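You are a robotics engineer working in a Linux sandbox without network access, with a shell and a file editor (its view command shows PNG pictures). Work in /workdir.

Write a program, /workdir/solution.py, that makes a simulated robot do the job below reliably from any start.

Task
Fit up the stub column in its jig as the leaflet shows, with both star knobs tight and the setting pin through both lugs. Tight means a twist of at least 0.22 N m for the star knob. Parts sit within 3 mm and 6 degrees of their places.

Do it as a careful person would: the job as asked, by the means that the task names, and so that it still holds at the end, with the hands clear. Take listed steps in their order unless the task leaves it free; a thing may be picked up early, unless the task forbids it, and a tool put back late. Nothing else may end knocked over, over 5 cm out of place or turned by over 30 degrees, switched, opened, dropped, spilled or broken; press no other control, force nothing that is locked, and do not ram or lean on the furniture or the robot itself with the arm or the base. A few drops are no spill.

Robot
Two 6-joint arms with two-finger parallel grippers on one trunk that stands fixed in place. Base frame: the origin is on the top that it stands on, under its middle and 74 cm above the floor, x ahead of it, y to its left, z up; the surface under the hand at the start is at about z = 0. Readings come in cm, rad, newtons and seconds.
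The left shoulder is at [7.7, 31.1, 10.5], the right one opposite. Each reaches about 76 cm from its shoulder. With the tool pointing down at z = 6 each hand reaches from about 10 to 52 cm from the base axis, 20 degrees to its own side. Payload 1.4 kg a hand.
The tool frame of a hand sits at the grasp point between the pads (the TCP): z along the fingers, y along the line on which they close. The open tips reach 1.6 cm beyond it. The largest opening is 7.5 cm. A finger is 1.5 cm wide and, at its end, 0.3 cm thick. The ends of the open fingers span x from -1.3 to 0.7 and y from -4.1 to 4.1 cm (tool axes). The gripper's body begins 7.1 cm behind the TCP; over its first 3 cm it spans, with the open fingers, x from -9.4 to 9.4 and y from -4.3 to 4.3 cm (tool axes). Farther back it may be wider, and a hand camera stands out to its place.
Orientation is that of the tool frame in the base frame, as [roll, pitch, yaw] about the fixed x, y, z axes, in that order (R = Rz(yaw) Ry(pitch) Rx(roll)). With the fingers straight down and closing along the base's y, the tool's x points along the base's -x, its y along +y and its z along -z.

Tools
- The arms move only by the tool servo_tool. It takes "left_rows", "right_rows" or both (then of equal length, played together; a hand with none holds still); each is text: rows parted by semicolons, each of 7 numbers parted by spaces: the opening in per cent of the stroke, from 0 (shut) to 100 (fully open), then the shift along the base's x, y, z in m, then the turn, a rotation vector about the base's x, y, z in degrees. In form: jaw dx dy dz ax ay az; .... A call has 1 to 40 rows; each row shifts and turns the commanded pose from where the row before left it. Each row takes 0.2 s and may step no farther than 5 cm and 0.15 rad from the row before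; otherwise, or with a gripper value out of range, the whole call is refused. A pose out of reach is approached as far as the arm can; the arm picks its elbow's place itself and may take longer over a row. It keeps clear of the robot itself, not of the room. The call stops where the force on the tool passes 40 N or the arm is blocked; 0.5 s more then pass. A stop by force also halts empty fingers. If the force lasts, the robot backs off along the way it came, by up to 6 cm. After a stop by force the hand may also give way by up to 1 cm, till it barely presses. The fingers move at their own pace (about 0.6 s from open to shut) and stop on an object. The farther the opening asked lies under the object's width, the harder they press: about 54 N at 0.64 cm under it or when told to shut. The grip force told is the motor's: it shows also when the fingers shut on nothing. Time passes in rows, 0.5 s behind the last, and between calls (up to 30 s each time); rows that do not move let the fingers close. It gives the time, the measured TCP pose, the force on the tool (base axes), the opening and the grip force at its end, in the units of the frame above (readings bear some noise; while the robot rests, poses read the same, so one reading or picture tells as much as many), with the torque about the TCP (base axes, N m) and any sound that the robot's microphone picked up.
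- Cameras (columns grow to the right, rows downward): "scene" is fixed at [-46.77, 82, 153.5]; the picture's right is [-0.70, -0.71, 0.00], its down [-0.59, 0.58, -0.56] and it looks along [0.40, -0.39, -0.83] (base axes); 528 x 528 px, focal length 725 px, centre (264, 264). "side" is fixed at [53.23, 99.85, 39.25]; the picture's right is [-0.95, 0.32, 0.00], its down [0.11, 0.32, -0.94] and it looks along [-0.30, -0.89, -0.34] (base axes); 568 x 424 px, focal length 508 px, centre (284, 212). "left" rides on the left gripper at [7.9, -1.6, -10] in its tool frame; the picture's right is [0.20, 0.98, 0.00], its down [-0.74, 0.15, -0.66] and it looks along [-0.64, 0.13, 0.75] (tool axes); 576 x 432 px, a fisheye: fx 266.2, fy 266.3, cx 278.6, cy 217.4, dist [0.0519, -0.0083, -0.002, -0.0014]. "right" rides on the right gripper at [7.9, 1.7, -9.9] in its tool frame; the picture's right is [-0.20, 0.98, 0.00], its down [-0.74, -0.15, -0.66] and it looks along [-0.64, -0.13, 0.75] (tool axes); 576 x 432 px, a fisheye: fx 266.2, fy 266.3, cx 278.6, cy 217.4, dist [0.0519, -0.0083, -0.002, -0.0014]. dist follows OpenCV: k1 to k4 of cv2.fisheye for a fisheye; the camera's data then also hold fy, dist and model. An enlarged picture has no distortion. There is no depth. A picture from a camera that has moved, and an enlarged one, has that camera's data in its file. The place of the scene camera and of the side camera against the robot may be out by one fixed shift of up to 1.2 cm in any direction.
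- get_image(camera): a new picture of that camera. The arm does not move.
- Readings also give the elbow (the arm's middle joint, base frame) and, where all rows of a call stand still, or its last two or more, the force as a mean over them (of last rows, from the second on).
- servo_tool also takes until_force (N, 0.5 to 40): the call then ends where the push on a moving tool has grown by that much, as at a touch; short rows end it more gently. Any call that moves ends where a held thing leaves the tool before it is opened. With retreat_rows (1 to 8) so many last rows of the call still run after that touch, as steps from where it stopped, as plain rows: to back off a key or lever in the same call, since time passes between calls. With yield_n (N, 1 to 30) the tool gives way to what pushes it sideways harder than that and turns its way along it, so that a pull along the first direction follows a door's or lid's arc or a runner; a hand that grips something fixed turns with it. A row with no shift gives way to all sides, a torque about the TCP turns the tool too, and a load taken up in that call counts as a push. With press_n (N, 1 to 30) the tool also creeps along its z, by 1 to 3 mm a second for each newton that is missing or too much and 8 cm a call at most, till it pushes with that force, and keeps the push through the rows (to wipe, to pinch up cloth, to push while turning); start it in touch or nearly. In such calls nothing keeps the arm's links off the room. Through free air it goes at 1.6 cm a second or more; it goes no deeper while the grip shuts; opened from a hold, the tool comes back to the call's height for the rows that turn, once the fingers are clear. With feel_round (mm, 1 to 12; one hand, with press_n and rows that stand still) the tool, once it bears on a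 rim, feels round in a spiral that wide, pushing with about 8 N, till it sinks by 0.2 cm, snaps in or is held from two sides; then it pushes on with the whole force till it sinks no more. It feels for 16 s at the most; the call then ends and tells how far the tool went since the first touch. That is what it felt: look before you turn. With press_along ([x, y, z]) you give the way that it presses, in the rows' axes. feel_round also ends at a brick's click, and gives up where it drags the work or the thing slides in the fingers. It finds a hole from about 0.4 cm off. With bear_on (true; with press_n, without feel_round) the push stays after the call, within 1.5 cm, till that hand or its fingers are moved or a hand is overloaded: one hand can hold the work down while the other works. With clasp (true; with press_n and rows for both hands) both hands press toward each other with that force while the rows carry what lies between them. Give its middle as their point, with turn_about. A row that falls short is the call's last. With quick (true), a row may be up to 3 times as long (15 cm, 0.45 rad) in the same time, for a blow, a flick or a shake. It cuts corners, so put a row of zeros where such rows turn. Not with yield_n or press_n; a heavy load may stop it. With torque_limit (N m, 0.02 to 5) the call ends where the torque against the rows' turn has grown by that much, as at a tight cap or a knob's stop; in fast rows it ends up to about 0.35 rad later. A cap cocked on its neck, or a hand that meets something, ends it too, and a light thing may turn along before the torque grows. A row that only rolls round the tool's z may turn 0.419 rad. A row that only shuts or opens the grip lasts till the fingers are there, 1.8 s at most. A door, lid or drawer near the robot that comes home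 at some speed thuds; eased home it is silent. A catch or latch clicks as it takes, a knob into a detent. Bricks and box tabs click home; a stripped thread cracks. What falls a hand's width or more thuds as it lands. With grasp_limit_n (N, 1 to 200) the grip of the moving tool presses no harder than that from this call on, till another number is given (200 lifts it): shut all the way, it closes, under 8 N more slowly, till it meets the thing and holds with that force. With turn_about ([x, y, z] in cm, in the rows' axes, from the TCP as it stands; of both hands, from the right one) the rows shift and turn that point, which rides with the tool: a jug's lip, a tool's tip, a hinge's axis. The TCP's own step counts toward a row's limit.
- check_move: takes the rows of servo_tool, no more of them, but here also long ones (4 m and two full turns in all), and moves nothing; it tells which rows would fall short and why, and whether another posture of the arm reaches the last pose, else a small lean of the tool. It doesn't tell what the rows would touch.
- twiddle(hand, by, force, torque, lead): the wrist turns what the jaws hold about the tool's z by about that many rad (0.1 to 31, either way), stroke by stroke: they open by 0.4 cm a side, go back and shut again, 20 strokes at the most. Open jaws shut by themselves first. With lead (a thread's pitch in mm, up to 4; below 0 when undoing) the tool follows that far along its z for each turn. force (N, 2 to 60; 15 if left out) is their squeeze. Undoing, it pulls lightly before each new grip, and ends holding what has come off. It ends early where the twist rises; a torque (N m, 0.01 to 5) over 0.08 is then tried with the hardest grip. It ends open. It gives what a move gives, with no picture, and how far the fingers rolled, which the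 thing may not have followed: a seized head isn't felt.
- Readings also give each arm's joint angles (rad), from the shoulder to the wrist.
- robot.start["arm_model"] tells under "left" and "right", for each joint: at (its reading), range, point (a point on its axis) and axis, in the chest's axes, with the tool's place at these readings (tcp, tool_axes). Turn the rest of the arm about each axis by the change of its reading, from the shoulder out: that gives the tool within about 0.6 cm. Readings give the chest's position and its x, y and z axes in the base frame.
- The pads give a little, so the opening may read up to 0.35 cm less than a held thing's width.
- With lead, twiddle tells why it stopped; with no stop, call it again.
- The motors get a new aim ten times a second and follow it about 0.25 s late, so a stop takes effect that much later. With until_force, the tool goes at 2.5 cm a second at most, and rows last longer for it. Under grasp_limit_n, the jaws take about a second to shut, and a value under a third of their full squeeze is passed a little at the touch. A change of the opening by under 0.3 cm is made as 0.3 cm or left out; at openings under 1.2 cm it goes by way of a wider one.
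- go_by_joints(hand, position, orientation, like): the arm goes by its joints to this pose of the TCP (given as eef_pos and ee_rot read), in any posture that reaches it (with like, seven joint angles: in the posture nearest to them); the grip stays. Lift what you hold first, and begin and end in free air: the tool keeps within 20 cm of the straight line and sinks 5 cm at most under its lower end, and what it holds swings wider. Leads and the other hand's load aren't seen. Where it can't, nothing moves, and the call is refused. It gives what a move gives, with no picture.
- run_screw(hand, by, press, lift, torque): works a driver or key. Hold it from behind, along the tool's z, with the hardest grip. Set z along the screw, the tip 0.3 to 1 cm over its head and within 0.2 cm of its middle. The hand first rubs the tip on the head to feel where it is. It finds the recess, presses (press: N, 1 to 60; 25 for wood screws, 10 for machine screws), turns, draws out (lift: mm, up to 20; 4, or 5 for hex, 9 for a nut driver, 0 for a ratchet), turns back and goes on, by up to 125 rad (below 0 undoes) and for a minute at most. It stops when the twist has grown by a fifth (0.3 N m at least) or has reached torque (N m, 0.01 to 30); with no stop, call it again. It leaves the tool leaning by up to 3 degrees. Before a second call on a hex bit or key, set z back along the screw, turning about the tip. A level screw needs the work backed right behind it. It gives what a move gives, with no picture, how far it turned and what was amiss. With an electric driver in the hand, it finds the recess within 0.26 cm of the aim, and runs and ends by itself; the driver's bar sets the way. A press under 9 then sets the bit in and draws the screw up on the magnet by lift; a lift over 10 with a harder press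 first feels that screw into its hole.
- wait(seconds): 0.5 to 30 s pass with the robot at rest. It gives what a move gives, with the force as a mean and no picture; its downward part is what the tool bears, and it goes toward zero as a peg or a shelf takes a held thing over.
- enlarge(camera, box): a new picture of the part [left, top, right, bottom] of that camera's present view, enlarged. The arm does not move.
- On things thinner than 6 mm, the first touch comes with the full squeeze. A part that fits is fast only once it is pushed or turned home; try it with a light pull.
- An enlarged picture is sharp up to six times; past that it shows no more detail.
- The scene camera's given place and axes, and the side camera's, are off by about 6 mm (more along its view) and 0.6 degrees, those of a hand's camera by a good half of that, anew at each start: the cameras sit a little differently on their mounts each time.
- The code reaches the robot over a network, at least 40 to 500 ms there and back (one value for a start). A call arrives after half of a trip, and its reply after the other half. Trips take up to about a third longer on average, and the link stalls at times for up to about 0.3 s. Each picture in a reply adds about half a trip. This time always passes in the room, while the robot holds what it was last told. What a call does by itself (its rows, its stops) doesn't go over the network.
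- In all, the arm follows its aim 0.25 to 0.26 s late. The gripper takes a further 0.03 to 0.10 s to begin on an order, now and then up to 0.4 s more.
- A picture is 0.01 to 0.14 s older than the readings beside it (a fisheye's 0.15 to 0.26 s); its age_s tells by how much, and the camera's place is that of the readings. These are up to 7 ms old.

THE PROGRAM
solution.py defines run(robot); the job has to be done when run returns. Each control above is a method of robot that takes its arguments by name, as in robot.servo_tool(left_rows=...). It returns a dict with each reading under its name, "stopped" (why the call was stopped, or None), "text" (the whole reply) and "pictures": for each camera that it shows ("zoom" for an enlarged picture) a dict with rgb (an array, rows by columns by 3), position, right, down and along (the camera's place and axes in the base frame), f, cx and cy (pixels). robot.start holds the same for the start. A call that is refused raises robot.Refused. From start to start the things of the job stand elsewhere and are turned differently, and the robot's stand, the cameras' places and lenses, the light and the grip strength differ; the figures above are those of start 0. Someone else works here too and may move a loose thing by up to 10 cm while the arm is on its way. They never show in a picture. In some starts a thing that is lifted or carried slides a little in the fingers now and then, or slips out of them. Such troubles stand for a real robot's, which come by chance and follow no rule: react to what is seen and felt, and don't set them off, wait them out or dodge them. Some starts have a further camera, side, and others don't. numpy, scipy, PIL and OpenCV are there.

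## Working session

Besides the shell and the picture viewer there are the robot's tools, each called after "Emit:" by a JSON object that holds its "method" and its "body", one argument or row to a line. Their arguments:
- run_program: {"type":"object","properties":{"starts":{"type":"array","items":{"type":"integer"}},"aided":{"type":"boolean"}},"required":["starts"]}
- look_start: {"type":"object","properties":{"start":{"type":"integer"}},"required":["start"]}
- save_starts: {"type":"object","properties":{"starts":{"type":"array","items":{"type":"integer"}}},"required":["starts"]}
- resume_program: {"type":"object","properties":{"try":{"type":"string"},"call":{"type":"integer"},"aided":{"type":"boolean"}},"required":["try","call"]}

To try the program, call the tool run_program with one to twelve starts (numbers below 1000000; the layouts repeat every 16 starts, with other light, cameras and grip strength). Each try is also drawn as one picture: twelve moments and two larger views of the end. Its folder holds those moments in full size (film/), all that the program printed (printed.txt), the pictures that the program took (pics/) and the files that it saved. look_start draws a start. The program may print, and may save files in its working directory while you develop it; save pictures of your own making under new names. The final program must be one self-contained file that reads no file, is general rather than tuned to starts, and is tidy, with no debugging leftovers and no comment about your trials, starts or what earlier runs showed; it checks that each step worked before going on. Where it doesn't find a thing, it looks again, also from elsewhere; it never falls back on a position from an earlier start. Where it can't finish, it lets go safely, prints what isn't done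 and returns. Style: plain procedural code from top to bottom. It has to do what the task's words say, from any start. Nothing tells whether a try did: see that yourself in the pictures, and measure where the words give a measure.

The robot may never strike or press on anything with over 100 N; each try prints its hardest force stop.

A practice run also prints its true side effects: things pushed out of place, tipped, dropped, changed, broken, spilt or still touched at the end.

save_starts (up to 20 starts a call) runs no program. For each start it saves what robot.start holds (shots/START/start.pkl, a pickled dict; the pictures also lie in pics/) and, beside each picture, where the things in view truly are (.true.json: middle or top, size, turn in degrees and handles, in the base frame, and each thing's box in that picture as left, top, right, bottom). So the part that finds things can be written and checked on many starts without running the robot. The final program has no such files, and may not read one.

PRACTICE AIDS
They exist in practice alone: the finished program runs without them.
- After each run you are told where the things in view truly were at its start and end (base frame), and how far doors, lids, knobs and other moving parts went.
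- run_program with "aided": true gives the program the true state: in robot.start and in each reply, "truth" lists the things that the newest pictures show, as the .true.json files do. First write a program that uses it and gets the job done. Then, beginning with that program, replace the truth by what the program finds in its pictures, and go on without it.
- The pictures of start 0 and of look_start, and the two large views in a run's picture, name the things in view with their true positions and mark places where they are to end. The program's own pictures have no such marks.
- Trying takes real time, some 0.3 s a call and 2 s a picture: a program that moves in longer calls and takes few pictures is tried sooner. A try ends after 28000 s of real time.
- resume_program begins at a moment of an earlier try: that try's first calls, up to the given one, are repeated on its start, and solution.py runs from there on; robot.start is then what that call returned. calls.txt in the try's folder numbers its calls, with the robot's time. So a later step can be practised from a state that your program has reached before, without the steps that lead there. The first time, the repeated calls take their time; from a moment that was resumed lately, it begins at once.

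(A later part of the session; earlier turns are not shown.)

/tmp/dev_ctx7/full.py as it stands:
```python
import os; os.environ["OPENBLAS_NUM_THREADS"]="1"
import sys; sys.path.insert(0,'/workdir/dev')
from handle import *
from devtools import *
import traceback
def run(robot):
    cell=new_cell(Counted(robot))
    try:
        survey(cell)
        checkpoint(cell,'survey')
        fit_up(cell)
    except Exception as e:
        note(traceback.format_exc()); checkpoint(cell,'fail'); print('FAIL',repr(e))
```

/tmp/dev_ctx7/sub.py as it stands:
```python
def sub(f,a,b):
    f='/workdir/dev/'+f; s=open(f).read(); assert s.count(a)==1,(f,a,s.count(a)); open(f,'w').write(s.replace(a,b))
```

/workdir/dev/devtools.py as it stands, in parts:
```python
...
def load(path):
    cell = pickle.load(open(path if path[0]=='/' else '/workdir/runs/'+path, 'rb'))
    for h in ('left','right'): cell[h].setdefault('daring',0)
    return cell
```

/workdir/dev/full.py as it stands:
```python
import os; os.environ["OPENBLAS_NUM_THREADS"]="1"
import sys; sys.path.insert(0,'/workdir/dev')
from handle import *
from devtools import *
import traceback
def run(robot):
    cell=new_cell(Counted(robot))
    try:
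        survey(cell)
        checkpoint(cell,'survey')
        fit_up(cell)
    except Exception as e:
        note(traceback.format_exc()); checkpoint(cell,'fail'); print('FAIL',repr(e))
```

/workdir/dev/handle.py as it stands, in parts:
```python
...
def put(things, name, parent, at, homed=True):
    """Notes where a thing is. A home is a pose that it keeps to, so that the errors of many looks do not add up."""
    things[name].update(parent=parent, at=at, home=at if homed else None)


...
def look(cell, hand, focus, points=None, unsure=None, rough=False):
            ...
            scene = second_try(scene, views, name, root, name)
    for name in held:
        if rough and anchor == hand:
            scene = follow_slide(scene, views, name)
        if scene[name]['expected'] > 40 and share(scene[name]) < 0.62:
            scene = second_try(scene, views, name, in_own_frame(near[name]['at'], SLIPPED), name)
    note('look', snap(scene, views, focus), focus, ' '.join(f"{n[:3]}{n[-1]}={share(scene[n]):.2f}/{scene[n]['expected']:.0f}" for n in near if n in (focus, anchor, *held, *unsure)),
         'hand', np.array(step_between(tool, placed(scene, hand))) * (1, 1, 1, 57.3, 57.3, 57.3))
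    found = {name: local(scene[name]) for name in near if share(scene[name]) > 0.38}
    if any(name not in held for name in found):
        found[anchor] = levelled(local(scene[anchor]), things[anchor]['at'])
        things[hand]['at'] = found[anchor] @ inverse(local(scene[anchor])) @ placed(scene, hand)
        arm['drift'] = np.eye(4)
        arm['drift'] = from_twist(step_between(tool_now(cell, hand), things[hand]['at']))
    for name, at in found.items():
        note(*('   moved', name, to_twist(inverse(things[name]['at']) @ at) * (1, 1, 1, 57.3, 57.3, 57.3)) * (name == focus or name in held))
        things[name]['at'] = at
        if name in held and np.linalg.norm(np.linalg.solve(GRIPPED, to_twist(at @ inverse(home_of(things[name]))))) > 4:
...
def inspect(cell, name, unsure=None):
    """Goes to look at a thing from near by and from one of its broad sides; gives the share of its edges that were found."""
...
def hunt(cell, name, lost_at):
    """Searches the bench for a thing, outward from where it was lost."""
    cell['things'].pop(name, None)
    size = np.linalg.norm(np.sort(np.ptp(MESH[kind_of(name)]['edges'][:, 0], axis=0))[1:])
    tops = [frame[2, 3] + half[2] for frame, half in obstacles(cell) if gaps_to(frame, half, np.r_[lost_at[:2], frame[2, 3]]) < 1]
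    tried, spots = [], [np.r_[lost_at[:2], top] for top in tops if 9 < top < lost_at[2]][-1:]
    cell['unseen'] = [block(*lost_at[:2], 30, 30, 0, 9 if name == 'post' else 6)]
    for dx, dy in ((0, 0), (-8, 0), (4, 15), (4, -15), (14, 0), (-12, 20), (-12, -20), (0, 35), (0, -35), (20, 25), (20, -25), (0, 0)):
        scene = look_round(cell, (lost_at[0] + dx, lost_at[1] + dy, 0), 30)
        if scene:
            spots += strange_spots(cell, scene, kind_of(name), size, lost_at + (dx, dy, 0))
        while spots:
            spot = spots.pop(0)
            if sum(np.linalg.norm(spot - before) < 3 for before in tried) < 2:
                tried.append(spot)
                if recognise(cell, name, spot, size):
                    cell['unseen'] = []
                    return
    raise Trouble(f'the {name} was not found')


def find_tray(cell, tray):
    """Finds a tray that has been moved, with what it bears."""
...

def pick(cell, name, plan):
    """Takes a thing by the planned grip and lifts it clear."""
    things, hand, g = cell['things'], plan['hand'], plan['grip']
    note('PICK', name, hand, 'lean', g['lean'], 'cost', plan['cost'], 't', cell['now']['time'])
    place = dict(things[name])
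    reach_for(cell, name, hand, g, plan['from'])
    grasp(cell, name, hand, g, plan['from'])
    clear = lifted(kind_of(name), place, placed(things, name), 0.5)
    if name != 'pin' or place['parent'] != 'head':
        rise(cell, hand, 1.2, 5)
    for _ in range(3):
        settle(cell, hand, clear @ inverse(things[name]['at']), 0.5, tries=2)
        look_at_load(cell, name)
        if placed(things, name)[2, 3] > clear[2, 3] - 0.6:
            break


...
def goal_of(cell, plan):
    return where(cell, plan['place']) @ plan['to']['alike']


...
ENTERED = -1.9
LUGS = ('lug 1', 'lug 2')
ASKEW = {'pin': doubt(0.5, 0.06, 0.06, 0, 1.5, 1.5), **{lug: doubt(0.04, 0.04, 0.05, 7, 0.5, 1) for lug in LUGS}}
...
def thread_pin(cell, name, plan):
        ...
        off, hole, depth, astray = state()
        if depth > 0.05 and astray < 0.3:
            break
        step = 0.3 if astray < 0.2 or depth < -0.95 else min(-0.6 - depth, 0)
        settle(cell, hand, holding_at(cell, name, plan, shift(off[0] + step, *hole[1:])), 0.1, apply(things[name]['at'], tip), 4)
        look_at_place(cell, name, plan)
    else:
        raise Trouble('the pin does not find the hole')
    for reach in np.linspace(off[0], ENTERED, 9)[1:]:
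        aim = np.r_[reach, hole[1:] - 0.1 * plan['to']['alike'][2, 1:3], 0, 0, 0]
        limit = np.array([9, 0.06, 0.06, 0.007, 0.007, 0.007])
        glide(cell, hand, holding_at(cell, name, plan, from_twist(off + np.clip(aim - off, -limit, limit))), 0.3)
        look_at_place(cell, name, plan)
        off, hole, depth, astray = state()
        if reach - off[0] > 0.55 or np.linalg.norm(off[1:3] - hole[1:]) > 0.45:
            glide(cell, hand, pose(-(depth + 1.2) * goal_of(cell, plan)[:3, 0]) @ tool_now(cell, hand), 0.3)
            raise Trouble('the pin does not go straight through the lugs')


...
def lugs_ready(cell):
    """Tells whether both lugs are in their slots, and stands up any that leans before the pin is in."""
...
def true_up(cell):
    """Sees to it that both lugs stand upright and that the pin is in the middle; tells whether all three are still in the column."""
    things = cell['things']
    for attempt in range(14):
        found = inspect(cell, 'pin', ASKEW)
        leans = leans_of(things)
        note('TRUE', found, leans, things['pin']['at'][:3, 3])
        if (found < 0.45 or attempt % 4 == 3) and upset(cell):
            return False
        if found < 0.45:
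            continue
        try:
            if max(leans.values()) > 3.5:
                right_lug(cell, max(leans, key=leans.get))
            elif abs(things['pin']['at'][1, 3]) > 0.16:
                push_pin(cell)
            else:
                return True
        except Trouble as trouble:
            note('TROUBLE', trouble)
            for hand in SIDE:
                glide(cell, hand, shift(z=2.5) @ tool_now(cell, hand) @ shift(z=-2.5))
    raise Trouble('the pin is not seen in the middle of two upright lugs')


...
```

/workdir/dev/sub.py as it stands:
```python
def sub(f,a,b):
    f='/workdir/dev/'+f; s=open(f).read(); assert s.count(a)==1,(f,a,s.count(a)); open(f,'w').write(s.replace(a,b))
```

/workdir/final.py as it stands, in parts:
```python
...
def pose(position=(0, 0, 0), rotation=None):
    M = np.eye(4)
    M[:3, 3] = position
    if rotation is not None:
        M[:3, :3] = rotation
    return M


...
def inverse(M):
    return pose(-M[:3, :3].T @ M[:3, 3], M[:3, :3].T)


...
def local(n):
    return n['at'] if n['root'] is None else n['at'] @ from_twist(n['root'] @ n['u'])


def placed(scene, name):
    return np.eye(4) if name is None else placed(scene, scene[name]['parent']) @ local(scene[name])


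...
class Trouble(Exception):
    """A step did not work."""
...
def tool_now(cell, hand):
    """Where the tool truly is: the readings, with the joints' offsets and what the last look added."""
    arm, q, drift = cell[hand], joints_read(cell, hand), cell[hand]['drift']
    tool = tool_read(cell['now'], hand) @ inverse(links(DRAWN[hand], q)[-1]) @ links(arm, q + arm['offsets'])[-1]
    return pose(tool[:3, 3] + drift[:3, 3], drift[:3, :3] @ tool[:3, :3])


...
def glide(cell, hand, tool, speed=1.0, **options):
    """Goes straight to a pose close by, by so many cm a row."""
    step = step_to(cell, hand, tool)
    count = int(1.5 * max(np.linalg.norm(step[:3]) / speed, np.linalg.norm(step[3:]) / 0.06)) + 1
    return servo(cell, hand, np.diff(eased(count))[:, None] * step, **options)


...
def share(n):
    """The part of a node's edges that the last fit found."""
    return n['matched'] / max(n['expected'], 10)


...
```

```bash
cd /workdir/dev; python - <<'E'
from sub import sub
sub('handle.py','''    for reach in np.linspace(off[0], ENTERED, 9)[1:]:
        aim''','''    for reach in [*np.linspace(off[0], ENTERED, 9)[1:], ENTERED]:
        aim''')
sub('handle.py','''            glide(cell, hand, pose(-(depth + 1.2) * goal_of(cell, plan)[:3, 0]) @ tool_now(cell, hand), 0.3)
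            raise Trouble('the pin does not go straight through the lugs')
''','''            break
        if off[0] > ENTERED - 0.2:
            return
    glide(cell, hand, pose(-(depth + 1.2) * goal_of(cell, plan)[:3, 0]) @ tool_now(cell, hand), 0.3)
    raise Trouble('the pin does not go straight through the lugs')
''')
sub('handle.py','''    found = {name: local(scene[name]) for name in near if share(scene[name]) > 0.38}
''','''    cell['shares'] = {name: share(scene[name]) for name in near}
    found = {name: local(scene[name]) for name in near if cell['shares'][name] > 0.38}
''')
sub('handle.py','''        found = inspect(cell, 'pin', ASKEW)
        leans''','''        found = min(inspect(cell, 'pin', ASKEW), *(cell['shares'].get(lug, 0) for lug in LUGS))
        leans''')
sub('handle.py','''    """Searches the bench for a thing, outward from where it was lost."""
    cell['things'].pop(name, None)
''','''    """Searches the bench for a thing, outward from where it was lost. A pin that hangs in a lug is a part of the column."""
    things = cell['things']
    things.pop(name, None)
''')
sub('handle.py','''                    cell['unseen'] = []
                    return
    raise Trouble(f'the {name} was not found')
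''','''                    cell['unseen'] = []
                    if name == 'pin' and things[name]['at'][2, 3] > 13.5:
                        put(things, name, 'head', inverse(placed(things, 'head')) @ things[name]['at'])
                    return
    raise Trouble(f'the {name} was not found')
''')
sub('handle.py','''                pick(cell, name, plan)
                misses = 0
''','''                pick(cell, name, plan)
                misses = 0
                if name == 'pin' and source['parent'] == 'head' and not lugs_ready(cell):
                    return False
''')
E
grep -n "def new_cell" -A16 *.py | cut -c1-200; grep -n "def restore" -A14 devtools.py
```

```text
see.py:5:def new_cell(robot):
see.py-6-    cell = {'robot': robot, 'now': robot.start, 'things': {}, 'views': [], 'done': {}, 'failures': [],
see.py-7-            'unseen': [block(55, 0, 90, 200, 0, 11), block(70, 0, 40, 200, 0, 30)]}
see.py-8-    for hand in SIDE:
see.py-9-        lens = robot.start['pictures'][hand]
see.py-10-        cell[hand] = {'foot': DRAWN[hand]['foot'], 'pads': DRAWN[hand]['pads'] + (-0.2, 0, 0.22), 'offsets': np.zeros(6),
see.py-11-                      'first joints': joints_read(cell, hand), 'drift': np.eye(4), 'jaw': STROKE, 'daring': 0, 'lens': lens,
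see.py-12-                      'mount': inverse(tool_read(robot.start, hand)) @ camera_pose(lens),
see.py-13-                      'mount doubt': doubt(0.4, 0.4, 0.6, 0.3, 0.3, 0.3)}
see.py-14-        cell['things'][hand] = node(None, tool_now(cell, hand))
see.py-15-    return cell
see.py-16-
see.py-17-
see.py-18-def wide_picture(cell, hand):
see.py-19-    come_to_rest(cell, hand)
see.py-20-    return cell['robot'].get_image(camera=hand)['pictures'][hand]
see.py-21-
21:def restore(robot, path):
22-    cell = pickle.load(open(path, 'rb'))
23-    cell['robot'] = Counted(robot, cell['calls'])
24-    from parts import MESH
25-    for h in ('left','right'): cell[h].setdefault('daring',0)
26-    for n, t in cell['things'].items():
27-        if t['mesh'] is not None: t['mesh'] = MESH[n.split()[0]]
28-    from plan import GOALS, ALIKE, inverse
29-    for n, (kind, k) in cell['done'].items():
30-        t = cell['things'][n]
31-        if kind != 'knob' and 'home' not in t:
32-            t['home'] = min((GOALS[kind][k]['at'] @ a for a in ALIKE[kind]), key=lambda M: np.abs(M - t['at']).sum())
33-    return cell
34-def load(path):
35-    cell = pickle.load(open(path if path[0]=='/' else '/workdir/runs/'+path, 'rb'))
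```

```bash
cd /workdir; cp dev/full.py solution.py; python dev/build.py | tail -5
```

```text
[] 2594 lines; longest 181
```

Emit:
{"method": "run_program", "body": {
  "starts": [433,435,436,437,439,443,444,445]
}}

```text
start 433: the program ran to its end; ended at 2959 s after 2004 calls; force stops 0; side effects: none; picture: runs/050_start433/film.png
truly, at the start (base frame, cm): sole plate middle [29.9, 23.7, 2.3], turned -89.0 degrees; slotted head plate middle [42.9, 23.9, 2.3], turned -89.0 degrees; square post middle [58.9, 42.2, 5.3], turned -131.0 degrees; stiffener gusset middle [24.6, -22.3, 4.7], turned -170.0 degrees; stiffener gusset middle [25.5, -27.3, 4.7], turned -170.0 degrees; stiffener gusset middle [26.4, -32.2, 4.7], turned -170.0 degrees; stiffener gusset middle [27.3, -37.1, 4.7], turned -170.0 degrees; fork lug middle [32.9, -20.8, 3.9], turned -170.0 degrees; fork lug middle [33.8, -25.7, 3.9], turned -170.0 degrees; setting pin middle [35.2, -33.6, 3.4], turned -80.0 degrees; clamp strap middle [15.5, 8.7, 0.5], turned -14.0 degrees; clamp strap middle [18.1, 36.0, 0.5], turned -118.0 degrees; star knob middle [51.6, -37.0, 1.2], turned 91.0 degrees; star knob middle [49.5, -26.9, 1.2], turned 109.0 degrees; plate rest middle [35.2, 23.8, 1.0], turned -89.0 degrees; gusset holder middle [30.0, -29.0, 1.6], turned -80.0 degrees
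truly, at the end (base frame, cm): sole plate middle [32.0, 0.0, 2.3], turned -90.0 degrees; slotted head plate middle [32.0, 0.1, 12.3], turned -90.0 degrees; square post middle [32.0, 0.0, 7.3], turned 90.0 degrees; stiffener gusset middle [27.6, 0.0, 5.3], turned -180.0 degrees; stiffener gusset middle [32.0, 4.5, 5.3], turned 90.0 degrees; stiffener gusset middle [32.0, -4.5, 5.3], turned -90.0 degrees; stiffener gusset middle [36.5, 0.0, 5.3], turned 0.0 degrees; fork lug middle [30.4, 0.1, 14.5], turned -90.0 degrees; fork lug middle [33.6, 0.1, 14.5], turned -90.0 degrees; setting pin middle [31.9, 0.1, 15.1], turned -90.0 degrees; clamp strap middle [36.6, 9.1, 3.1], turned -90.0 degrees; clamp strap middle [27.4, -9.0, 3.1], turned -90.0 degrees; star knob middle [36.5, 9.0, 4.8], turned 90.0 degrees; star knob middle [27.5, -9.0, 4.8], turned 91.0 degrees; gusset holder middle [30.0, -29.0, 1.6], turned -80.0 degrees; plate rest middle [35.2, 23.8, 1.0], turned -89.0 degrees

start 435: the program ran to its end; ended at 2764 s after 1650 calls; force stops 0; side effects: none; picture: runs/050_start435/film.png
truly, at the start (base frame, cm): sole plate middle [34.5, 53.1, 2.3], turned -90.0 degrees; slotted head plate middle [47.5, 53.1, 2.3], turned -90.0 degrees; square post middle [46.9, 72.7, 5.3], turned -36.0 degrees; stiffener gusset middle [15.4, -0.5, 4.7], turned -159.0 degrees; stiffener gusset middle [17.2, -5.2, 4.7], turned -159.0 degrees; stiffener gusset middle [19.0, -9.8, 4.7], turned -159.0 degrees; stiffener gusset middle [20.8, -14.5, 4.7], turned -159.0 degrees; fork lug middle [23.2, 2.6, 3.9], turned -159.0 degrees; fork lug middle [25.0, -2.1, 3.9], turned -159.0 degrees; setting pin middle [27.9, -9.6, 3.4], turned -69.0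 degrees; clamp strap middle [48.6, 36.0, 0.5], turned 29.0 degrees; clamp strap middle [21.4, 64.4, 0.5], turned 6.0 degrees; star knob middle [37.5, 7.1, 1.2], turned 161.0 degrees; star knob middle [50.0, 4.8, 1.2], turned 136.0 degrees; stub column leaflet middle [66.1, 28.7, 13.3], turned -91.0 degrees; plate rest middle [39.7, 53.1, 1.0], turned -90.0 degrees
truly, at the end (base frame, cm): sole plate middle [32.0, 25.0, 2.3], turned 180.0 degrees; slotted head plate middle [32.1, 25.0, 12.3], turned 89.0 degrees; square post middle [32.0, 25.0, 7.3], turned -90.0 degrees; stiffener gusset middle [27.6, 25.0, 5.3], turned -179.0 degrees; stiffener gusset middle [32.0, 29.5, 5.3], turned 90.0 degrees; stiffener gusset middle [36.5, 25.0, 5.3], turned 0.0 degrees; stiffener gusset middle [32.0, 20.5, 5.3], turned -90.0 degrees; fork lug middle [30.5, 25.0, 14.5], turned -90.0 degrees; fork lug middle [33.7, 25.0, 14.5], turned -90.0 degrees; setting pin middle [32.1, 25.0, 15.1], turned 88.0 degrees; clamp strap middle [27.5, 16.0, 3.1], turned -90.0 degrees; clamp strap middle [36.5, 34.1, 3.1], turned 91.0 degrees; star knob middle [36.5, 34.0, 4.8], turned -81.0 degrees; star knob middle [27.5, 16.0, 4.8], turned -143.0 degrees; plate rest middle [39.7, 53.1, 1.0], turned -90.0 degrees; gusset holder middle [22.0, -6.0, 1.6], turned -69.0 degrees

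start 436: the program ran to its end; ended at 2357 s after 1535 calls; force stops 0; side effects: none; picture: runs/050_start436/film.png
truly, at the start (base frame, cm): sole plate middle [24.7, 29.1, 2.3], turned -85.0 degrees; slotted head plate middle [37.6, 30.1, 2.3], turned -85.0 degrees; square post middle [29.1, 43.9, 5.3], turned -44.0 degrees; stiffener gusset middle [29.5, -18.4, 4.7], turned -172.0 degrees; stiffener gusset middle [30.3, -23.3, 4.7], turned -172.0 degrees; stiffener gusset middle [31.0, -28.2, 4.7], turned -172.0 degrees; stiffener gusset middle [31.7, -33.2, 4.7], turned -172.0 degrees; fork lug middle [37.9, -17.1, 3.9], turned -172.0 degrees; fork lug middle [38.6, -22.1, 3.9], turned -172.0 degrees; setting pin middle [39.8, -30.0, 3.4], turned -82.0 degrees; clamp strap middle [50.4, 47.0, 0.5], turned -68.0 degrees; clamp strap middle [12.1, 48.4, 0.5], turned -131.0 degrees; star knob middle [40.8, 3.8, 1.2], turned -150.0 degrees; star knob middle [20.8, -23.2, 1.2], turned 69.0 degrees; gusset holder middle [34.8, -25.2, 1.6], turned -82.0 degrees; plate rest middle [29.9, 29.5, 1.0], turned -85.0 degrees
truly, at the end (base frame, cm): sole plate middle [27.0, 5.0, 2.3], turned 0.0 degrees; slotted head plate middle [27.1, 5.0, 12.3], turned -90.0 degrees; square post middle [27.0, 5.0, 7.3], turned -90.0 degrees; stiffener gusset middle [27.0, 0.5, 5.3], turned -90.0 degrees; stiffener gusset middle [31.4, 5.0, 5.3], turned 1.0 degrees; stiffener gusset middle [27.0, 9.5, 5.3], turned 90.0 degrees; stiffener gusset middle [22.5, 5.0, 5.3], turned -180.0 degrees; fork lug middle [25.4, 5.0, 14.5], turned -91.0 degrees; fork lug middle [28.6, 5.0, 14.5], turned -90.0 degrees; setting pin middle [26.9, 5.0, 15.1], turned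 -92.0 degrees; clamp strap middle [31.5, 14.1, 3.1], turned -90.0 degrees; clamp strap middle [22.6, -4.0, 3.1], turned 90.0 degrees; star knob middle [31.5, 14.0, 4.8], turned -82.0 degrees; star knob middle [22.5, -4.0, 4.8], turned 100.0 degrees; plate rest middle [29.9, 29.5, 1.0], turned -85.0 degrees; stub column leaflet middle [58.2, 11.7, 13.3], turned -90.0 degrees

start 437: the program ran to its end; ended at 2684 s after 1661 calls; force stops 0; side effects: none; picture: runs/050_start437/film.png
truly, at the start (base frame, cm): sole plate middle [18.2, 41.6, 2.3], turned -85.0 degrees; slotted head plate middle [31.2, 42.7, 2.3], turned -85.0 degrees; square post middle [45.0, 20.8, 5.3], turned -70.0 degrees; stiffener gusset middle [29.7, -9.3, 4.7], turned 179.0 degrees; stiffener gusset middle [29.6, -14.2, 4.7], turned 179.0 degrees; stiffener gusset middle [29.5, -19.2, 4.7], turned 179.0 degrees; stiffener gusset middle [29.4, -24.2, 4.7], turned 179.0 degrees; fork lug middle [38.2, -9.4, 3.9], turned 179.0 degrees; fork lug middle [38.0, -14.4, 3.9], turned 179.0 degrees; setting pin middle [37.9, -22.4, 3.4], turned -91.0 degrees; clamp strap middle [47.2, 37.3, 0.5], turned 76.0 degrees; clamp strap middle [54.9, 45.5, 0.5], turned 70.0 degrees; star knob middle [19.7, -15.2, 1.2], turned -88.0 degrees; star knob middle [46.0, -10.9, 1.2], turned 132.0 degrees; gusset holder middle [33.7, -16.8, 1.6], turned -91.0 degrees; plate rest middle [23.4, 42.1, 1.0], turned -85.0 degrees
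truly, at the end (base frame, cm): sole plate middle [32.0, 15.0, 2.3], turned 90.0 degrees; slotted head plate middle [32.0, 15.1, 12.3], turned 90.0 degrees; square post middle [32.0, 15.0, 7.3], turned -90.0 degrees; stiffener gusset middle [32.0, 19.5, 5.3], turned 90.0 degrees; stiffener gusset middle [27.5, 15.0, 5.3], turned -179.0 degrees; stiffener gusset middle [32.0, 10.5, 5.3], turned -90.0 degrees; stiffener gusset middle [36.5, 15.0, 5.3], turned 1.0 degrees; fork lug middle [30.4, 15.1, 14.5], turned -90.0 degrees; fork lug middle [33.6, 15.1, 14.5], turned -91.0 degrees; setting pin middle [32.0, 15.1, 15.1], turned -92.0 degrees; clamp strap middle [36.4, 24.0, 3.1], turned 90.0 degrees; clamp strap middle [27.6, 5.9, 3.1], turned -90.0 degrees; star knob middle [36.5, 24.0, 4.8], turned -4.0 degrees; star knob middle [27.5, 6.0, 4.8], turned -146.0 degrees; plate rest middle [23.4, 42.1, 1.0], turned -85.0 degrees; gusset holder middle [33.7, -16.8, 1.6], turned -91.0 degrees

start 439: the program ran to its end; ended at 3417 s after 2085 calls; force stops 0; side effects: none; picture: runs/050_start439/film.png
truly, at the start (base frame, cm): sole plate middle [33.1, 31.1, 2.3], turned -70.0 degrees; slotted head plate middle [45.3, 35.5, 2.3], turned -70.0 degrees; square post middle [51.0, 49.8, 5.3], turned -132.0 degrees; stiffener gusset middle [19.3, -18.9, 4.7], turned -165.0 degrees; stiffener gusset middle [20.6, -23.7, 4.7], turned -165.0 degrees; stiffener gusset middle [21.9, -28.5, 4.7], turned -165.0 degrees; stiffener gusset middle [23.2, -33.4, 4.7], turned -165.0 degrees; fork lug middle [27.5, -16.7, 3.9], turned -165.0 degrees; fork lug middle [28.8, -21.5, 3.9], turned -165.0 degrees; setting pin middle [30.9, -29.2, 3.4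], turned -75.0 degrees; clamp strap middle [21.2, 50.4, 0.5], turned -145.0 degrees; clamp strap middle [14.4, 35.0, 0.5], turned -77.0 degrees; star knob middle [43.8, 8.0, 1.2], turned 17.0 degrees; star knob middle [15.2, -5.4, 1.2], turned -131.0 degrees; plate rest middle [38.0, 32.9, 1.0], turned -70.0 degrees; gusset holder middle [25.3, -25.0, 1.6], turned -75.0 degrees
truly, at the end (base frame, cm): sole plate middle [32.0, 5.0, 2.3], turned -90.0 degrees; slotted head plate middle [32.1, 5.0, 12.3], turned -90.0 degrees; square post middle [32.0, 5.0, 7.3], turned 90.0 degrees; stiffener gusset middle [36.5, 5.0, 5.3], turned 0.0 degrees; stiffener gusset middle [32.0, 0.5, 5.3], turned -90.0 degrees; stiffener gusset middle [27.6, 5.0, 5.3], turned 180.0 degrees; stiffener gusset middle [32.0, 9.5, 5.3], turned 90.0 degrees; fork lug middle [30.5, 5.0, 14.5], turned -90.0 degrees; fork lug middle [33.7, 5.0, 14.5], turned -90.0 degrees; setting pin middle [32.1, 5.0, 15.1], turned -91.0 degrees; clamp strap middle [27.4, -4.1, 3.1], turned 90.0 degrees; clamp strap middle [36.4, 14.0, 3.1], turned 90.0 degrees; star knob middle [27.5, -4.0, 4.8], turned -27.0 degrees; star knob middle [36.5, 14.0, 4.8], turned -81.0 degrees; plate rest middle [38.0, 32.9, 1.0], turned -70.0 degrees; stub column leaflet middle [59.4, -5.4, 13.3], turned -85.0 degrees

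start 443: the program ran to its end; ended at 2646 s after 1760 calls; force stops 1, the hardest at 40 N; side effects: none; picture: runs/050_start443/film.png
truly, at the start (base frame, cm): sole plate middle [30.9, 50.3, 2.3], turned -88.0 degrees; slotted head plate middle [43.9, 50.7, 2.3], turned -88.0 degrees; square post middle [57.5, 59.2, 5.3], turned 50.0 degrees; stiffener gusset middle [13.8, -2.1, 4.7], turned -144.0 degrees; stiffener gusset middle [16.8, -6.1, 4.7], turned -144.0 degrees; stiffener gusset middle [19.7, -10.2, 4.7], turned -144.0 degrees; stiffener gusset middle [22.7, -14.2, 4.7], turned -144.0 degrees; fork lug middle [20.7, 2.9, 3.9], turned -144.0 degrees; fork lug middle [23.6, -1.2, 3.9], turned -144.0 degrees; setting pin middle [28.3, -7.6, 3.4], turned -54.0 degrees; clamp strap middle [9.3, 58.4, 0.5], turned 9.0 degrees; clamp strap middle [12.2, 49.7, 0.5], turned 79.0 degrees; star knob middle [48.3, 19.5, 1.2], turned -158.0 degrees; star knob middle [40.1, -9.2, 1.2], turned 56.0 degrees; plate rest middle [36.1, 50.4, 1.0], turned -88.0 degrees; stub column leaflet middle [63.7, 21.8, 13.3], turned -88.0 degrees
truly, at the end (base frame, cm): sole plate middle [32.0, 25.0, 2.3], turned 180.0 degrees; slotted head plate middle [32.1, 24.9, 12.3], turned 91.0 degrees; square post middle [32.1, 24.9, 7.3], turned 90.0 degrees; stiffener gusset middle [36.5, 25.0, 5.3], turned 0.0 degrees; stiffener gusset middle [32.0, 29.5, 5.3], turned 90.0 degrees; stiffener gusset middle [32.0, 20.5, 5.3], turned -89.0 degrees; stiffener gusset middle [27.6, 25.0, 5.3], turned -180.0 degrees; fork lug middle [30.4, 24.9, 14.5], turned -89.0 degrees; fork lug middle [33.7, 24.9, 14.5], turned -90.0 degrees; setting pin middle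 [32.0, 24.9, 15.1], turned 91.0 degrees; clamp strap middle [36.6, 34.0, 3.1], turned 90.0 degrees; clamp strap middle [27.6, 16.0, 3.1], turned -90.0 degrees; star knob middle [27.5, 16.0, 4.8], turned -100.0 degrees; star knob middle [36.5, 34.0, 4.8], turned 39.0 degrees; plate rest middle [36.1, 50.4, 1.0], turned -88.0 degrees; stub column leaflet middle [63.7, 21.8, 13.3], turned -88.0 degrees

start 444: the program ran to its end; ended at 3193 s after 1895 calls; force stops 0; side effects: none; picture: runs/050_start444/film.png
truly, at the start (base frame, cm): sole plate middle [31.5, 20.2, 2.3], turned -85.0 degrees; slotted head plate middle [44.5, 21.5, 2.3], turned -85.0 degrees; square post middle [38.4, 43.7, 5.3], turned -4.0 degrees; stiffener gusset middle [24.9, -23.9, 4.7], turned -180.0 degrees; stiffener gusset middle [24.9, -28.9, 4.7], turned -180.0 degrees; stiffener gusset middle [24.9, -33.9, 4.7], turned -180.0 degrees; stiffener gusset middle [25.0, -38.9, 4.7], turned -180.0 degrees; fork lug middle [33.4, -23.9, 3.9], turned -180.0 degrees; fork lug middle [33.4, -28.9, 3.9], turned -180.0 degrees; setting pin middle [33.4, -36.9, 3.4], turned -90.0 degrees; clamp strap middle [15.5, 18.7, 0.5], turned 129.0 degrees; clamp strap middle [23.0, 45.9, 0.5], turned 76.0 degrees; star knob middle [14.9, -3.4, 1.2], turned -141.0 degrees; star knob middle [42.0, -52.0, 1.2], turned 39.0 degrees; plate rest middle [36.7, 20.7, 1.0], turned -85.0 degrees; gusset holder middle [29.1, -31.4, 1.6], turned -90.0 degrees
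truly, at the end (base frame, cm): sole plate middle [32.0, -5.0, 2.3], turned -90.0 degrees; slotted head plate middle [32.0, -5.0, 12.3], turned -90.0 degrees; square post middle [32.1, -5.1, 7.3], turned -90.0 degrees; stiffener gusset middle [32.0, -0.5, 5.3], turned 90.0 degrees; stiffener gusset middle [36.5, -5.1, 5.3], turned -1.0 degrees; stiffener gusset middle [27.5, -5.0, 5.3], turned -179.0 degrees; stiffener gusset middle [32.0, -9.5, 5.3], turned -90.0 degrees; fork lug middle [30.4, -5.1, 14.5], turned -90.0 degrees; fork lug middle [33.6, -5.0, 14.5], turned -90.0 degrees; setting pin middle [32.1, -5.0, 15.1], turned -88.0 degrees; clamp strap middle [36.5, 4.0, 3.1], turned 90.0 degrees; clamp strap middle [27.6, -13.9, 3.1], turned -90.0 degrees; star knob middle [36.5, 4.0, 4.8], turned -91.0 degrees; star knob middle [27.5, -14.0, 4.8], turned 102.0 degrees; stub column leaflet middle [53.0, -14.0, 13.3], turned -96.0 degrees; plate rest middle [36.7, 20.7, 1.0], turned -85.0 degrees

start 445: the program ran to its end; ended at 2866 s after 1863 calls; force stops 0; side effects: none; picture: runs/050_start445/film.png
truly, at the start (base frame, cm): sole plate middle [51.1, 45.4, 2.3], turned -129.0 degrees; slotted head plate middle [61.2, 37.2, 2.3], turned -129.0 degrees; square post middle [82.3, 39.7, 5.3], turned 68.0 degrees; stiffener gusset middle [26.7, 2.9, 4.7], turned 144.0 degrees; stiffener gusset middle [23.7, -1.2, 4.7], turned 144.0 degrees; stiffener gusset middle [20.7, -5.2, 4.7], turned 144.0 degrees; stiffener gusset middle [17.8, -9.2, 4.7], turned 144.0 degrees; fork lug middle [33.5, -2.1, 3.9], turned 144.0 degrees; fork lug middle [30.5, -6.2, 3.9], turned 144.0 degrees; setting pin middle [25.8, -12.6, 3.4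], turned -126.0 degrees; clamp strap middle [68.8, 52.5, 0.5], turned 57.0 degrees; clamp strap middle [46.6, 58.2, 0.5], turned 51.0 degrees; star knob middle [34.0, -25.9, 1.2], turned 91.0 degrees; star knob middle [50.1, 1.4, 1.2], turned 117.0 degrees; plate rest middle [55.2, 42.1, 1.0], turned -129.0 degrees; gusset holder middle [25.6, -5.7, 1.6], turned -126.0 degrees
truly, at the end (base frame, cm): sole plate middle [40.3, 16.2, 2.3], turned 135.0 degrees; slotted head plate middle [40.4, 16.3, 12.3], turned -135.0 degrees; square post middle [40.3, 16.3, 7.3], turned 45.0 degrees; stiffener gusset middle [43.4, 19.4, 5.3], turned 46.0 degrees; stiffener gusset middle [37.2, 13.1, 5.3], turned -135.0 degrees; stiffener gusset middle [37.1, 19.4, 5.3], turned 135.0 degrees; stiffener gusset middle [43.5, 13.1, 5.3], turned -45.0 degrees; fork lug middle [41.5, 15.2, 14.5], turned -135.0 degrees; fork lug middle [39.3, 17.5, 14.5], turned -134.0 degrees; setting pin middle [40.4, 16.3, 15.1], turned -135.0 degrees; clamp strap middle [30.8, 13.1, 3.1], turned 45.0 degrees; clamp strap middle [49.9, 19.4, 3.1], turned 45.0 degrees; star knob middle [49.9, 19.4, 4.8], turned 176.0 degrees; star knob middle [30.8, 13.1, 4.8], turned 174.0 degrees; gusset holder middle [25.6, -5.7, 1.6], turned -126.0 degrees; plate rest middle [55.2, 42.1, 1.0], turned -129.0 degrees
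```

```bash
cd /workdir; dev/T 050
```

```text
050_start433 MB 436 retries 1 slid 2 stops 2 hunts 2 drag 1 meet 1 picks 24 touch 2 torque 0.63 0.54  | 0.54 0.36 0.17 0.02 -0.02 3.15
      1 the gusset 2 has shifted too far in the fingers None 
      2 the gusset 2 is not where it was None 
      1 the left hand does not get to the gusset 2 None 
050_start435 MB 420 retries 1 slid 0 stops 2 hunts 0 drag 0 meet 0 picks 17 touch 2 torque 0.53 0.62  | 0.66 0.26 0.13 -0.06 -0.03 3.17
      1 the gusset 2 is not in its place None 
050_start436 MB 443 retries 0 slid 0 stops 2 hunts 0 drag 0 meet 0 picks 17 touch 1 torque 0.61 0.59  | 0.71 0.22 0.13 -0.03 0.14 3.16
      1 the knob 1 is not where it was None 
050_start437 MB 426 retries 7 slid 0 stops 2 hunts 0 drag 0 meet 0 picks 15 touch 2 torque 0.58 0.58  | 0.67 0.16 0.20 -0.01 -0.06 3.17
050_start439 MB 442 retries 3 slid 10 stops 3 hunts 4 drag 1 meet 2 picks 20 touch 2 torque 0.54 0.55  | 0.63 0.10 0.27 -0.03 -0.01 3.15
      2 something holds the gusset 4 up None 
      1 something is in the way of the right hand stopped in row 5 (right hand): the held 
      1 the gusset 2 is not where it was None 
050_start443 MB 420 retries 2 slid 4 stops 5 hunts 0 drag 0 meet 0 picks 18 touch 2 torque 0.53 0.63  | 0.77 0.27 0.10 -0.04 0.10 3.16
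      1 the left arm was stopped on its way stopped in row 16 (left hand): the arm was blo
      1 the left arm was stopped on its way stopped in row 7 (left hand): the arm was bloc
      1 the left hand does not get to the knob 1 None 
050_start444 MB 431 retries 6 slid 5 stops 2 hunts 0 drag 0 meet 0 picks 19 touch 2 torque 0.64 0.55  | 0.72 0.00 0.06 0.01 -0.08 3.16
      1 the knob 1 has shifted too far in the fingers None 
050_start445 MB 433 retries 3 slid 0 stops 2 hunts 6 drag 2 meet 0 picks 18 touch 2 torque 0.55 0.57  | 0.65 0.14 0.34 0.01 0.00 3.16
      1 the knob 1 is not where it was None 
```

```bash
cd /workdir; for r in 050_start443 045_start427; do echo == $r; grep -n -B7 -A3 -E "^STOP.*(blocked|40 N|force)" runs/$r/log.txt | grep -vE "moved|slide" | cut -c1-330; done
```

```text
== 050_start443
363-  miss 0.4 0.38
364-AGAIN knob 1 knob 1 0.15 0.65 -142.5 150.31
365-look 72 knob 1 kno1=0.65/590 hand [-0.    0.   -0.    0.06 -0.04  0.  ]
367-TROUBLE the left hand does not get to the knob 1 None 
368-== checkpoint trouble 0 call 496 time 859.5 MB 420
369:STOP left stopped in row 4 (left hand): the force on the tool passed its limit at 40 N (the readings are from after the stop); the commanded pose is now the measured one [-4.6, 6.6, 1.6] [39.61, -12.55, 4.66]
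370-look 73 knob 1 kno1=0.81/65 hand [-0.07 -0.13 -0.15  0.22  0.13 -0.02]
372-look 74 knob 1 kno1=0.74/409 hand [ 0.01 -0.04 -0.15  0.49  0.06  0.01]
--
555-AGAIN post post 0.6 0.59 102.2 100.26
556-look 108 post post=0.60/522 hand [0. 0. 0. 0. 0. 0.]
558:STOP left stopped in row 16 (left hand): the arm was blocked; the commanded pose is now the measured one [1.0, 0.6, -3.7] [50.03, 65.13, 31.92]
559-TROUBLE the left arm was stopped on its way stopped in row 16 (left hand): the arm was blocked; the commanded pose is now the measured one ts allow a turn about the tool's z of: [2.269, -1.745]
560-chest position: [0.0, -0.01, 10.49]
561-chest axes: [[1.0, 0.0, -0.0001], [0.0, 1.0, -0.0001], [0.0001, 0.0001, 1.0]]
562-stops so far: 2, the hardest at 40 N
563-stopped in row 16 (left hand): the arm was blocked; the commanded pose is now the measured one
564-== checkpoint trouble 1 call 745 time 1336.7 MB 420
565:STOP left stopped in row 7 (left hand): the arm was blocked; the commanded pose is now the measured one [0.2, 0.1, -3.2] [48.96, 59.67, 32.57]
566-TROUBLE the left arm was stopped on its way stopped in row 7 (left hand): the arm was blocked; the commanded pose is now the measured one ints allow a turn about the tool's z of: [2.094, -1.92]
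567-chest position: [0.0, -0.01, 10.49]
568-chest axes: [[1.0, 0.0, -0.0001], [0.0, 1.0, -0.0001], [0.0001, 0.0001, 1.0]]
== 045_start427
374-look 74 knob 2 kno2=0.68/575 hand [-0.04  0.04 -0.11  0.08 -0.18  0.01]
376-  miss 0.3 0.38
377-  shut 3.27
378-look 75 knob 2 kno2=0.67/466 hand [-0.    0.02 -0.07 -0.18 -0.03  0.  ]
380-  gripped [-0.31 -0.   -0.01  0.38  0.18  0.31]
381:STOP left stopped in row 3 (left hand): the force on the tool passed its limit at 40 N (the readings are from after the stop); the commanded pose is now the measured one [3.4, -5.3, 1.0] [39.49, -12.54, 4.02]
382-TROUBLE something is in the way of the left hand stopped in row 3 (left hand): the force on the tool passed its limit at 40 N (the readings are from after the stop); the commanded pose is now the measured one 69]
383-chest position: [0.02, -0.0, 10.49]
384-chest axes: [[1.0, 0.0, 0.0], [0.0, 1.0, 0.0], [0.0, 0.0, 1.0]]
--
611-look 115 post post=0.65/517 hand [0. 0. 0. 0. 0. 0.]
613:STOP left stopped in row 16 (left hand): the arm was blocked; the commanded pose is now the measured one [0.0, 1.0, -4.7] [49.86, 65.55, 33.7]
614-TROUBLE the left arm was stopped on its way stopped in row 16 (left hand): the arm was blocked; the commanded pose is now the measured one ts allow a turn about the tool's z of: [2.269, -1.745]
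615-chest position: [0.02, -0.0, 10.49]
616-chest axes: [[1.0, 0.0, -0.0001], [0.0, 1.0, -0.0002], [0.0001, 0.0002, 1.0]]
617-stops so far: 2, the hardest at 40 N
618-stopped in row 16 (left hand): the arm was blocked; the commanded pose is now the measured one
619-== checkpoint trouble 1 call 760 time 1552.3 MB 432
620:STOP left stopped in row 9 (left hand): the arm was blocked; the commanded pose is now the measured one [-0.6, 0.7, -3.1] [50.75, 49.9, 27.69]
621-TROUBLE the left arm was stopped on its way stopped in row 9 (left hand): the arm was blocked; the commanded pose is now the measured one ints allow a turn about the tool's z of: [2.094, -1.92]
622-chest position: [0.02, -0.0, 10.49]
623-chest axes: [[1.0, 0.0, -0.0001], [0.0, 1.0, -0.0001], [0.0001, 0.0001, 1.0]]
```

```bash
cd /workdir; sed -n 335,372p runs/050_start443/log.txt | grep -vE "slide" | cut -c1-170; sed -n 535,590p runs/050_start443/log.txt | grep -vE "slide|chest|moved" | cut -c1-150; head -c 600 runs/050_start443/calls.txt; python - <<'E'
import sys; sys.path.insert(0,'/workdir/dev')
from handle import *
import pickle
for k in (0,1,2):
    c=pickle.load(open(f'/workdir/runs/050_start443/cell_trouble{k}.pkl','rb'))
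    print(k, c['now']['left_joint angles'], c['now']['left_elbow'], c['now']['left_eef_pos'], c['now']['left_ee_rot'], c['left']['offsets'].round(3))
print(c['now']['text'][:1500])
E
```

```text
   moved knob 2 [-0.   -0.01 -0.01  0.02  0.07 -0.17]
  stroke 180 0.06 3.27 [0.2, -0.39, 0.11] None
look 66 knob 2 jigg=0.74/302 kno2=0.77/91 hand [-0.03 -0.09  0.01 -0.02 -0.03 -0.27]
   moved knob 2 [-0.   -0.01 -0.04  0.05  0.09  0.63]
STOP left stopped in row 23 (left hand): the torque grew by the amount asked; the commanded pose is now the measured one [1.0, -1.0, 0.3] [27.1, 14.21, 5.94]
  stroke 180 -0.02 3.27 [0.03, 0.1, -0.05] stopped in row 23 (left hand): the torque grew by the amount asked; the commanded pose is now the measured one
  torque 0.22 145.84
  torque 0.39 144.13
  torque 0.44 141.79
  torque 0.53 139.36
== checkpoint knob 2 call 457 time 816.8 MB 420
PICK knob 1 left lean 12 cost 5.92 t 816.8
look 67 knob 1 kno1=0.68/515 hand [-0.03  0.06 -0.11  1.3   0.29 -0.  ]
   moved knob 1 [ 0.39 -0.63  0.    0.    0.   -0.13]
  miss 2.13 1.14
look 68 knob 1 kno1=0.67/555 hand [-0.04 -0.04 -0.11  0.16  0.17 -0.02]
   moved knob 1 [0.13 0.16 0.   0.   0.   0.28]
  miss 0.25 0.64
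  miss 3.12 8.64
AGAIN knob 1 knob 1 0.25 0.67 -90.14 141.64
look 69 knob 1 kno1=0.67/533 hand [-0.    0.    0.    0.02  0.06 -0.  ]
   moved knob 1 [ 0.14 -0.49  0.    0.    0.   -0.01]
  miss 0.63 0.45
look 70 knob 1 kno1=0.66/581 hand [-0.02  0.02 -0.1   0.05 -0.03  0.01]
   moved knob 1 [ 0.08 -0.07  0.    0.    0.   -0.13]
  miss 0.36 0.11
look 71 knob 1 kno1=0.67/583 hand [-0.06  0.05 -0.07 -0.01 -0.15 -0.  ]
   moved knob 1 [ 0.23 -0.17  0.    0.    0.    0.04]
  miss 0.4 0.38
AGAIN knob 1 knob 1 0.15 0.65 -142.5 150.31
look 72 knob 1 kno1=0.65/590 hand [-0.    0.   -0.    0.06 -0.04  0.  ]
   moved knob 1 [ 0.45 -0.42  0.    0.    0.    0.03]
TROUBLE the left hand does not get to the knob 1 None 
== checkpoint trouble 0 call 496 time 859.5 MB 420
STOP left stopped in row 4 (left hand): the force on the tool passed its limit at 40 N (the readings are from after the stop); the commanded pose is now the measured one 
look 73 knob 1 kno1=0.81/65 hand [-0.07 -0.13 -0.15  0.22  0.13 -0.02]
   moved knob 1 [0.93 1.41 0.   0.   0.   7.89]
look 74 knob 1 kno1=0.74/409 hand [ 0.01 -0.04 -0.15  0.49  0.06  0.01]
AGAIN post post 0.59 0.54 100.26 73.72
look 107 post post=0.59/519 hand [0. 0. 0. 0. 0. 0.]
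   held up 1.17 [ 0.28  0.35  1.54  0.02 -0.03  0.  ]
   swings [-0.09  0.09  0.05]
AGAIN post post 0.6 0.59 102.2 100.26
look 108 post post=0.60/522 hand [0. 0. 0. 0. 0. 0.]
STOP left stopped in row 16 (left hand): the arm was blocked; the commanded pose is now the measured one [1.0, 0.6, -3.7] [50.03, 65.13, 31.92]
TROUBLE the left arm was stopped on its way stopped in row 16 (left hand): the arm was blocked; the commanded pose is now the measured one ts allow a 
stops so far: 2, the hardest at 40 N
stopped in row 16 (left hand): the arm was blocked; the commanded pose is now the measured one
== checkpoint trouble 1 call 745 time 1336.7 MB 420
STOP left stopped in row 7 (left hand): the arm was blocked; the commanded pose is now the measured one [0.2, 0.1, -3.2] [48.96, 59.67, 32.57]
TROUBLE the left arm was stopped on its way stopped in row 7 (left hand): the arm was blocked; the commanded pose is now the measured one ints allow a
stops so far: 3, the hardest at 40 N
stopped in row 7 (left hand): the arm was blocked; the commanded pose is now the measured one
== checkpoint trouble 2 call 746 time 1339.8 MB 420
look 109 post post=0.63/373 hand [0. 0. 0. 0. 0. 0.]
1 2.0 s servo_tool
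2 4.2 s servo_tool
3 6.2 s servo_tool
4 8.2 s servo_tool
5 10.4 s servo_tool
6 12.4 s servo_tool
7 16.9 s servo_tool
8 18.0 s wait
9 18.1 s get_image
10 18.3 s enlarge
11 23.2 s servo_tool
12 26.0 s servo_tool
13 29.0 s servo_tool
14 30.1 s wait
15 30.2 s get_image
16 30.4 s enlarge
17 34.2 s servo_tool
18 37.0 s servo_tool
19 42.0 s servo_tool
20 43.1 s wait
21 43.2 s get_image
22 46.4 s servo_tool
23 47.5 s wait
24 47.6 s get_image
25 49.7 s servo_tool
26 58.3 s servo_tool
27 59.3 s wait
28 59.4 s get_image
29 64.6 s servo_tool
30 69.4 s servo_tool
31 70.5 s wait
32 70.5 s0 [0.892, 1.075, 0.0, 0.543, 1.176, 1.485, -0.19] [21.8, 10.41, 23.11] [39.52, -12.47, 3.8] [-3.126, 0.358, 2.047] [ 0.   -0.01 -0.01  0.14  0.03 -0.03]
1 [-0.599, 0.442, 0.0, 0.934, 0.593, 1.876, 0.188] [17.01, 37.49, 34.39] [50.03, 65.13, 31.92] [-2.984, 1.189, -2.043] [ 0.   -0.01 -0.01  0.14  0.03 -0.03]
2 [-0.513, 0.356, 0.0, 0.955, 0.744, 1.873, 0.042] [15.81, 35.5, 35.19] [48.96, 59.67, 32.57] [2.918, 1.098, -2.539] [ 0.   -0.01 -0.01  0.14  0.03 -0.03]
time: 1339.8
left_eef_pos: [48.96, 59.67, 32.57]
left_ee_rot: [2.918, 1.098, -2.539]
left_wrist_force: [0.2, 0.1, -3.2]
left_moment: [-0.01, -0.05, -0.02]
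left_grip_width: 4.98
left_gripper_force: 57.5
left_joint angles: [-0.513, 0.356, 0.0, 0.955, 0.744, 1.873, 0.042]
left_elbow: [15.81, 35.5, 35.19]
right_eef_pos: [27.77, -41.35, 22.25]
right_ee_rot: [3.117, 0.55, 2.638]
right_wrist_force: [-0.4, 0.2, 0.8]
right_moment: [-0.01, 0.01, 0.01]
right_grip_width: 7.49
right_gripper_force: 0.1
right_joint angles: [-0.496, -0.365, 0.0, 1.775, 1.183, 1.55, 0.005]
right_elbow: [-0.51, -26.5, 35.21]
left joints allow a turn about the tool's z of: [2.094, -1.92]
chest position: [0.0, -0.01, 10.49]
chest axes: [[1.0, 0.0, -0.0001], [0.0, 1.0, -0.0001], [0.0001, 0.0001, 1.0]]
stops so far: 3, the hardest at 40 N
stopped in row 7 (left hand): the arm was blocked; the commanded pose is now the measured one
```

```bash
cd /workdir; ls runs/050_start443/film runs/045_start427/film | head -40; dev/S 050_start443:w107 w108 w109 045_start427:w114 w115 w116; python - <<'E'
import cv2,numpy as np,glob
a=cv2.imread('/tmp/a.png'); ims=[cv2.resize(cv2.imread(f),(690,560)) for f in sorted(glob.glob('/workdir/shots/11/pics/*.png')) if 'scene' in f or 'side' in f]
while len(ims)<2: ims.append(0*ims[0])
cv2.imwrite('/tmp/a.png',np.vstack([a[:350],a[460:810],np.hstack(ims[:2])]))
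E
```

```text
runs/045_start427/film:
00_0s.png
01_49s.png
02_147s.png
03_261s.png
04_412s.png
05_790s.png
06_980s.png
07_1349s.png
08_1660s.png
09_2042s.png
10_2787s.png
11_2955s.png

runs/050_start443/film:
00_0s.png
01_47s.png
02_142s.png
03_243s.png
04_375s.png
05_587s.png
06_899s.png
07_1116s.png
08_1373s.png
09_1709s.png
10_2337s.png
11_2646s.png
```

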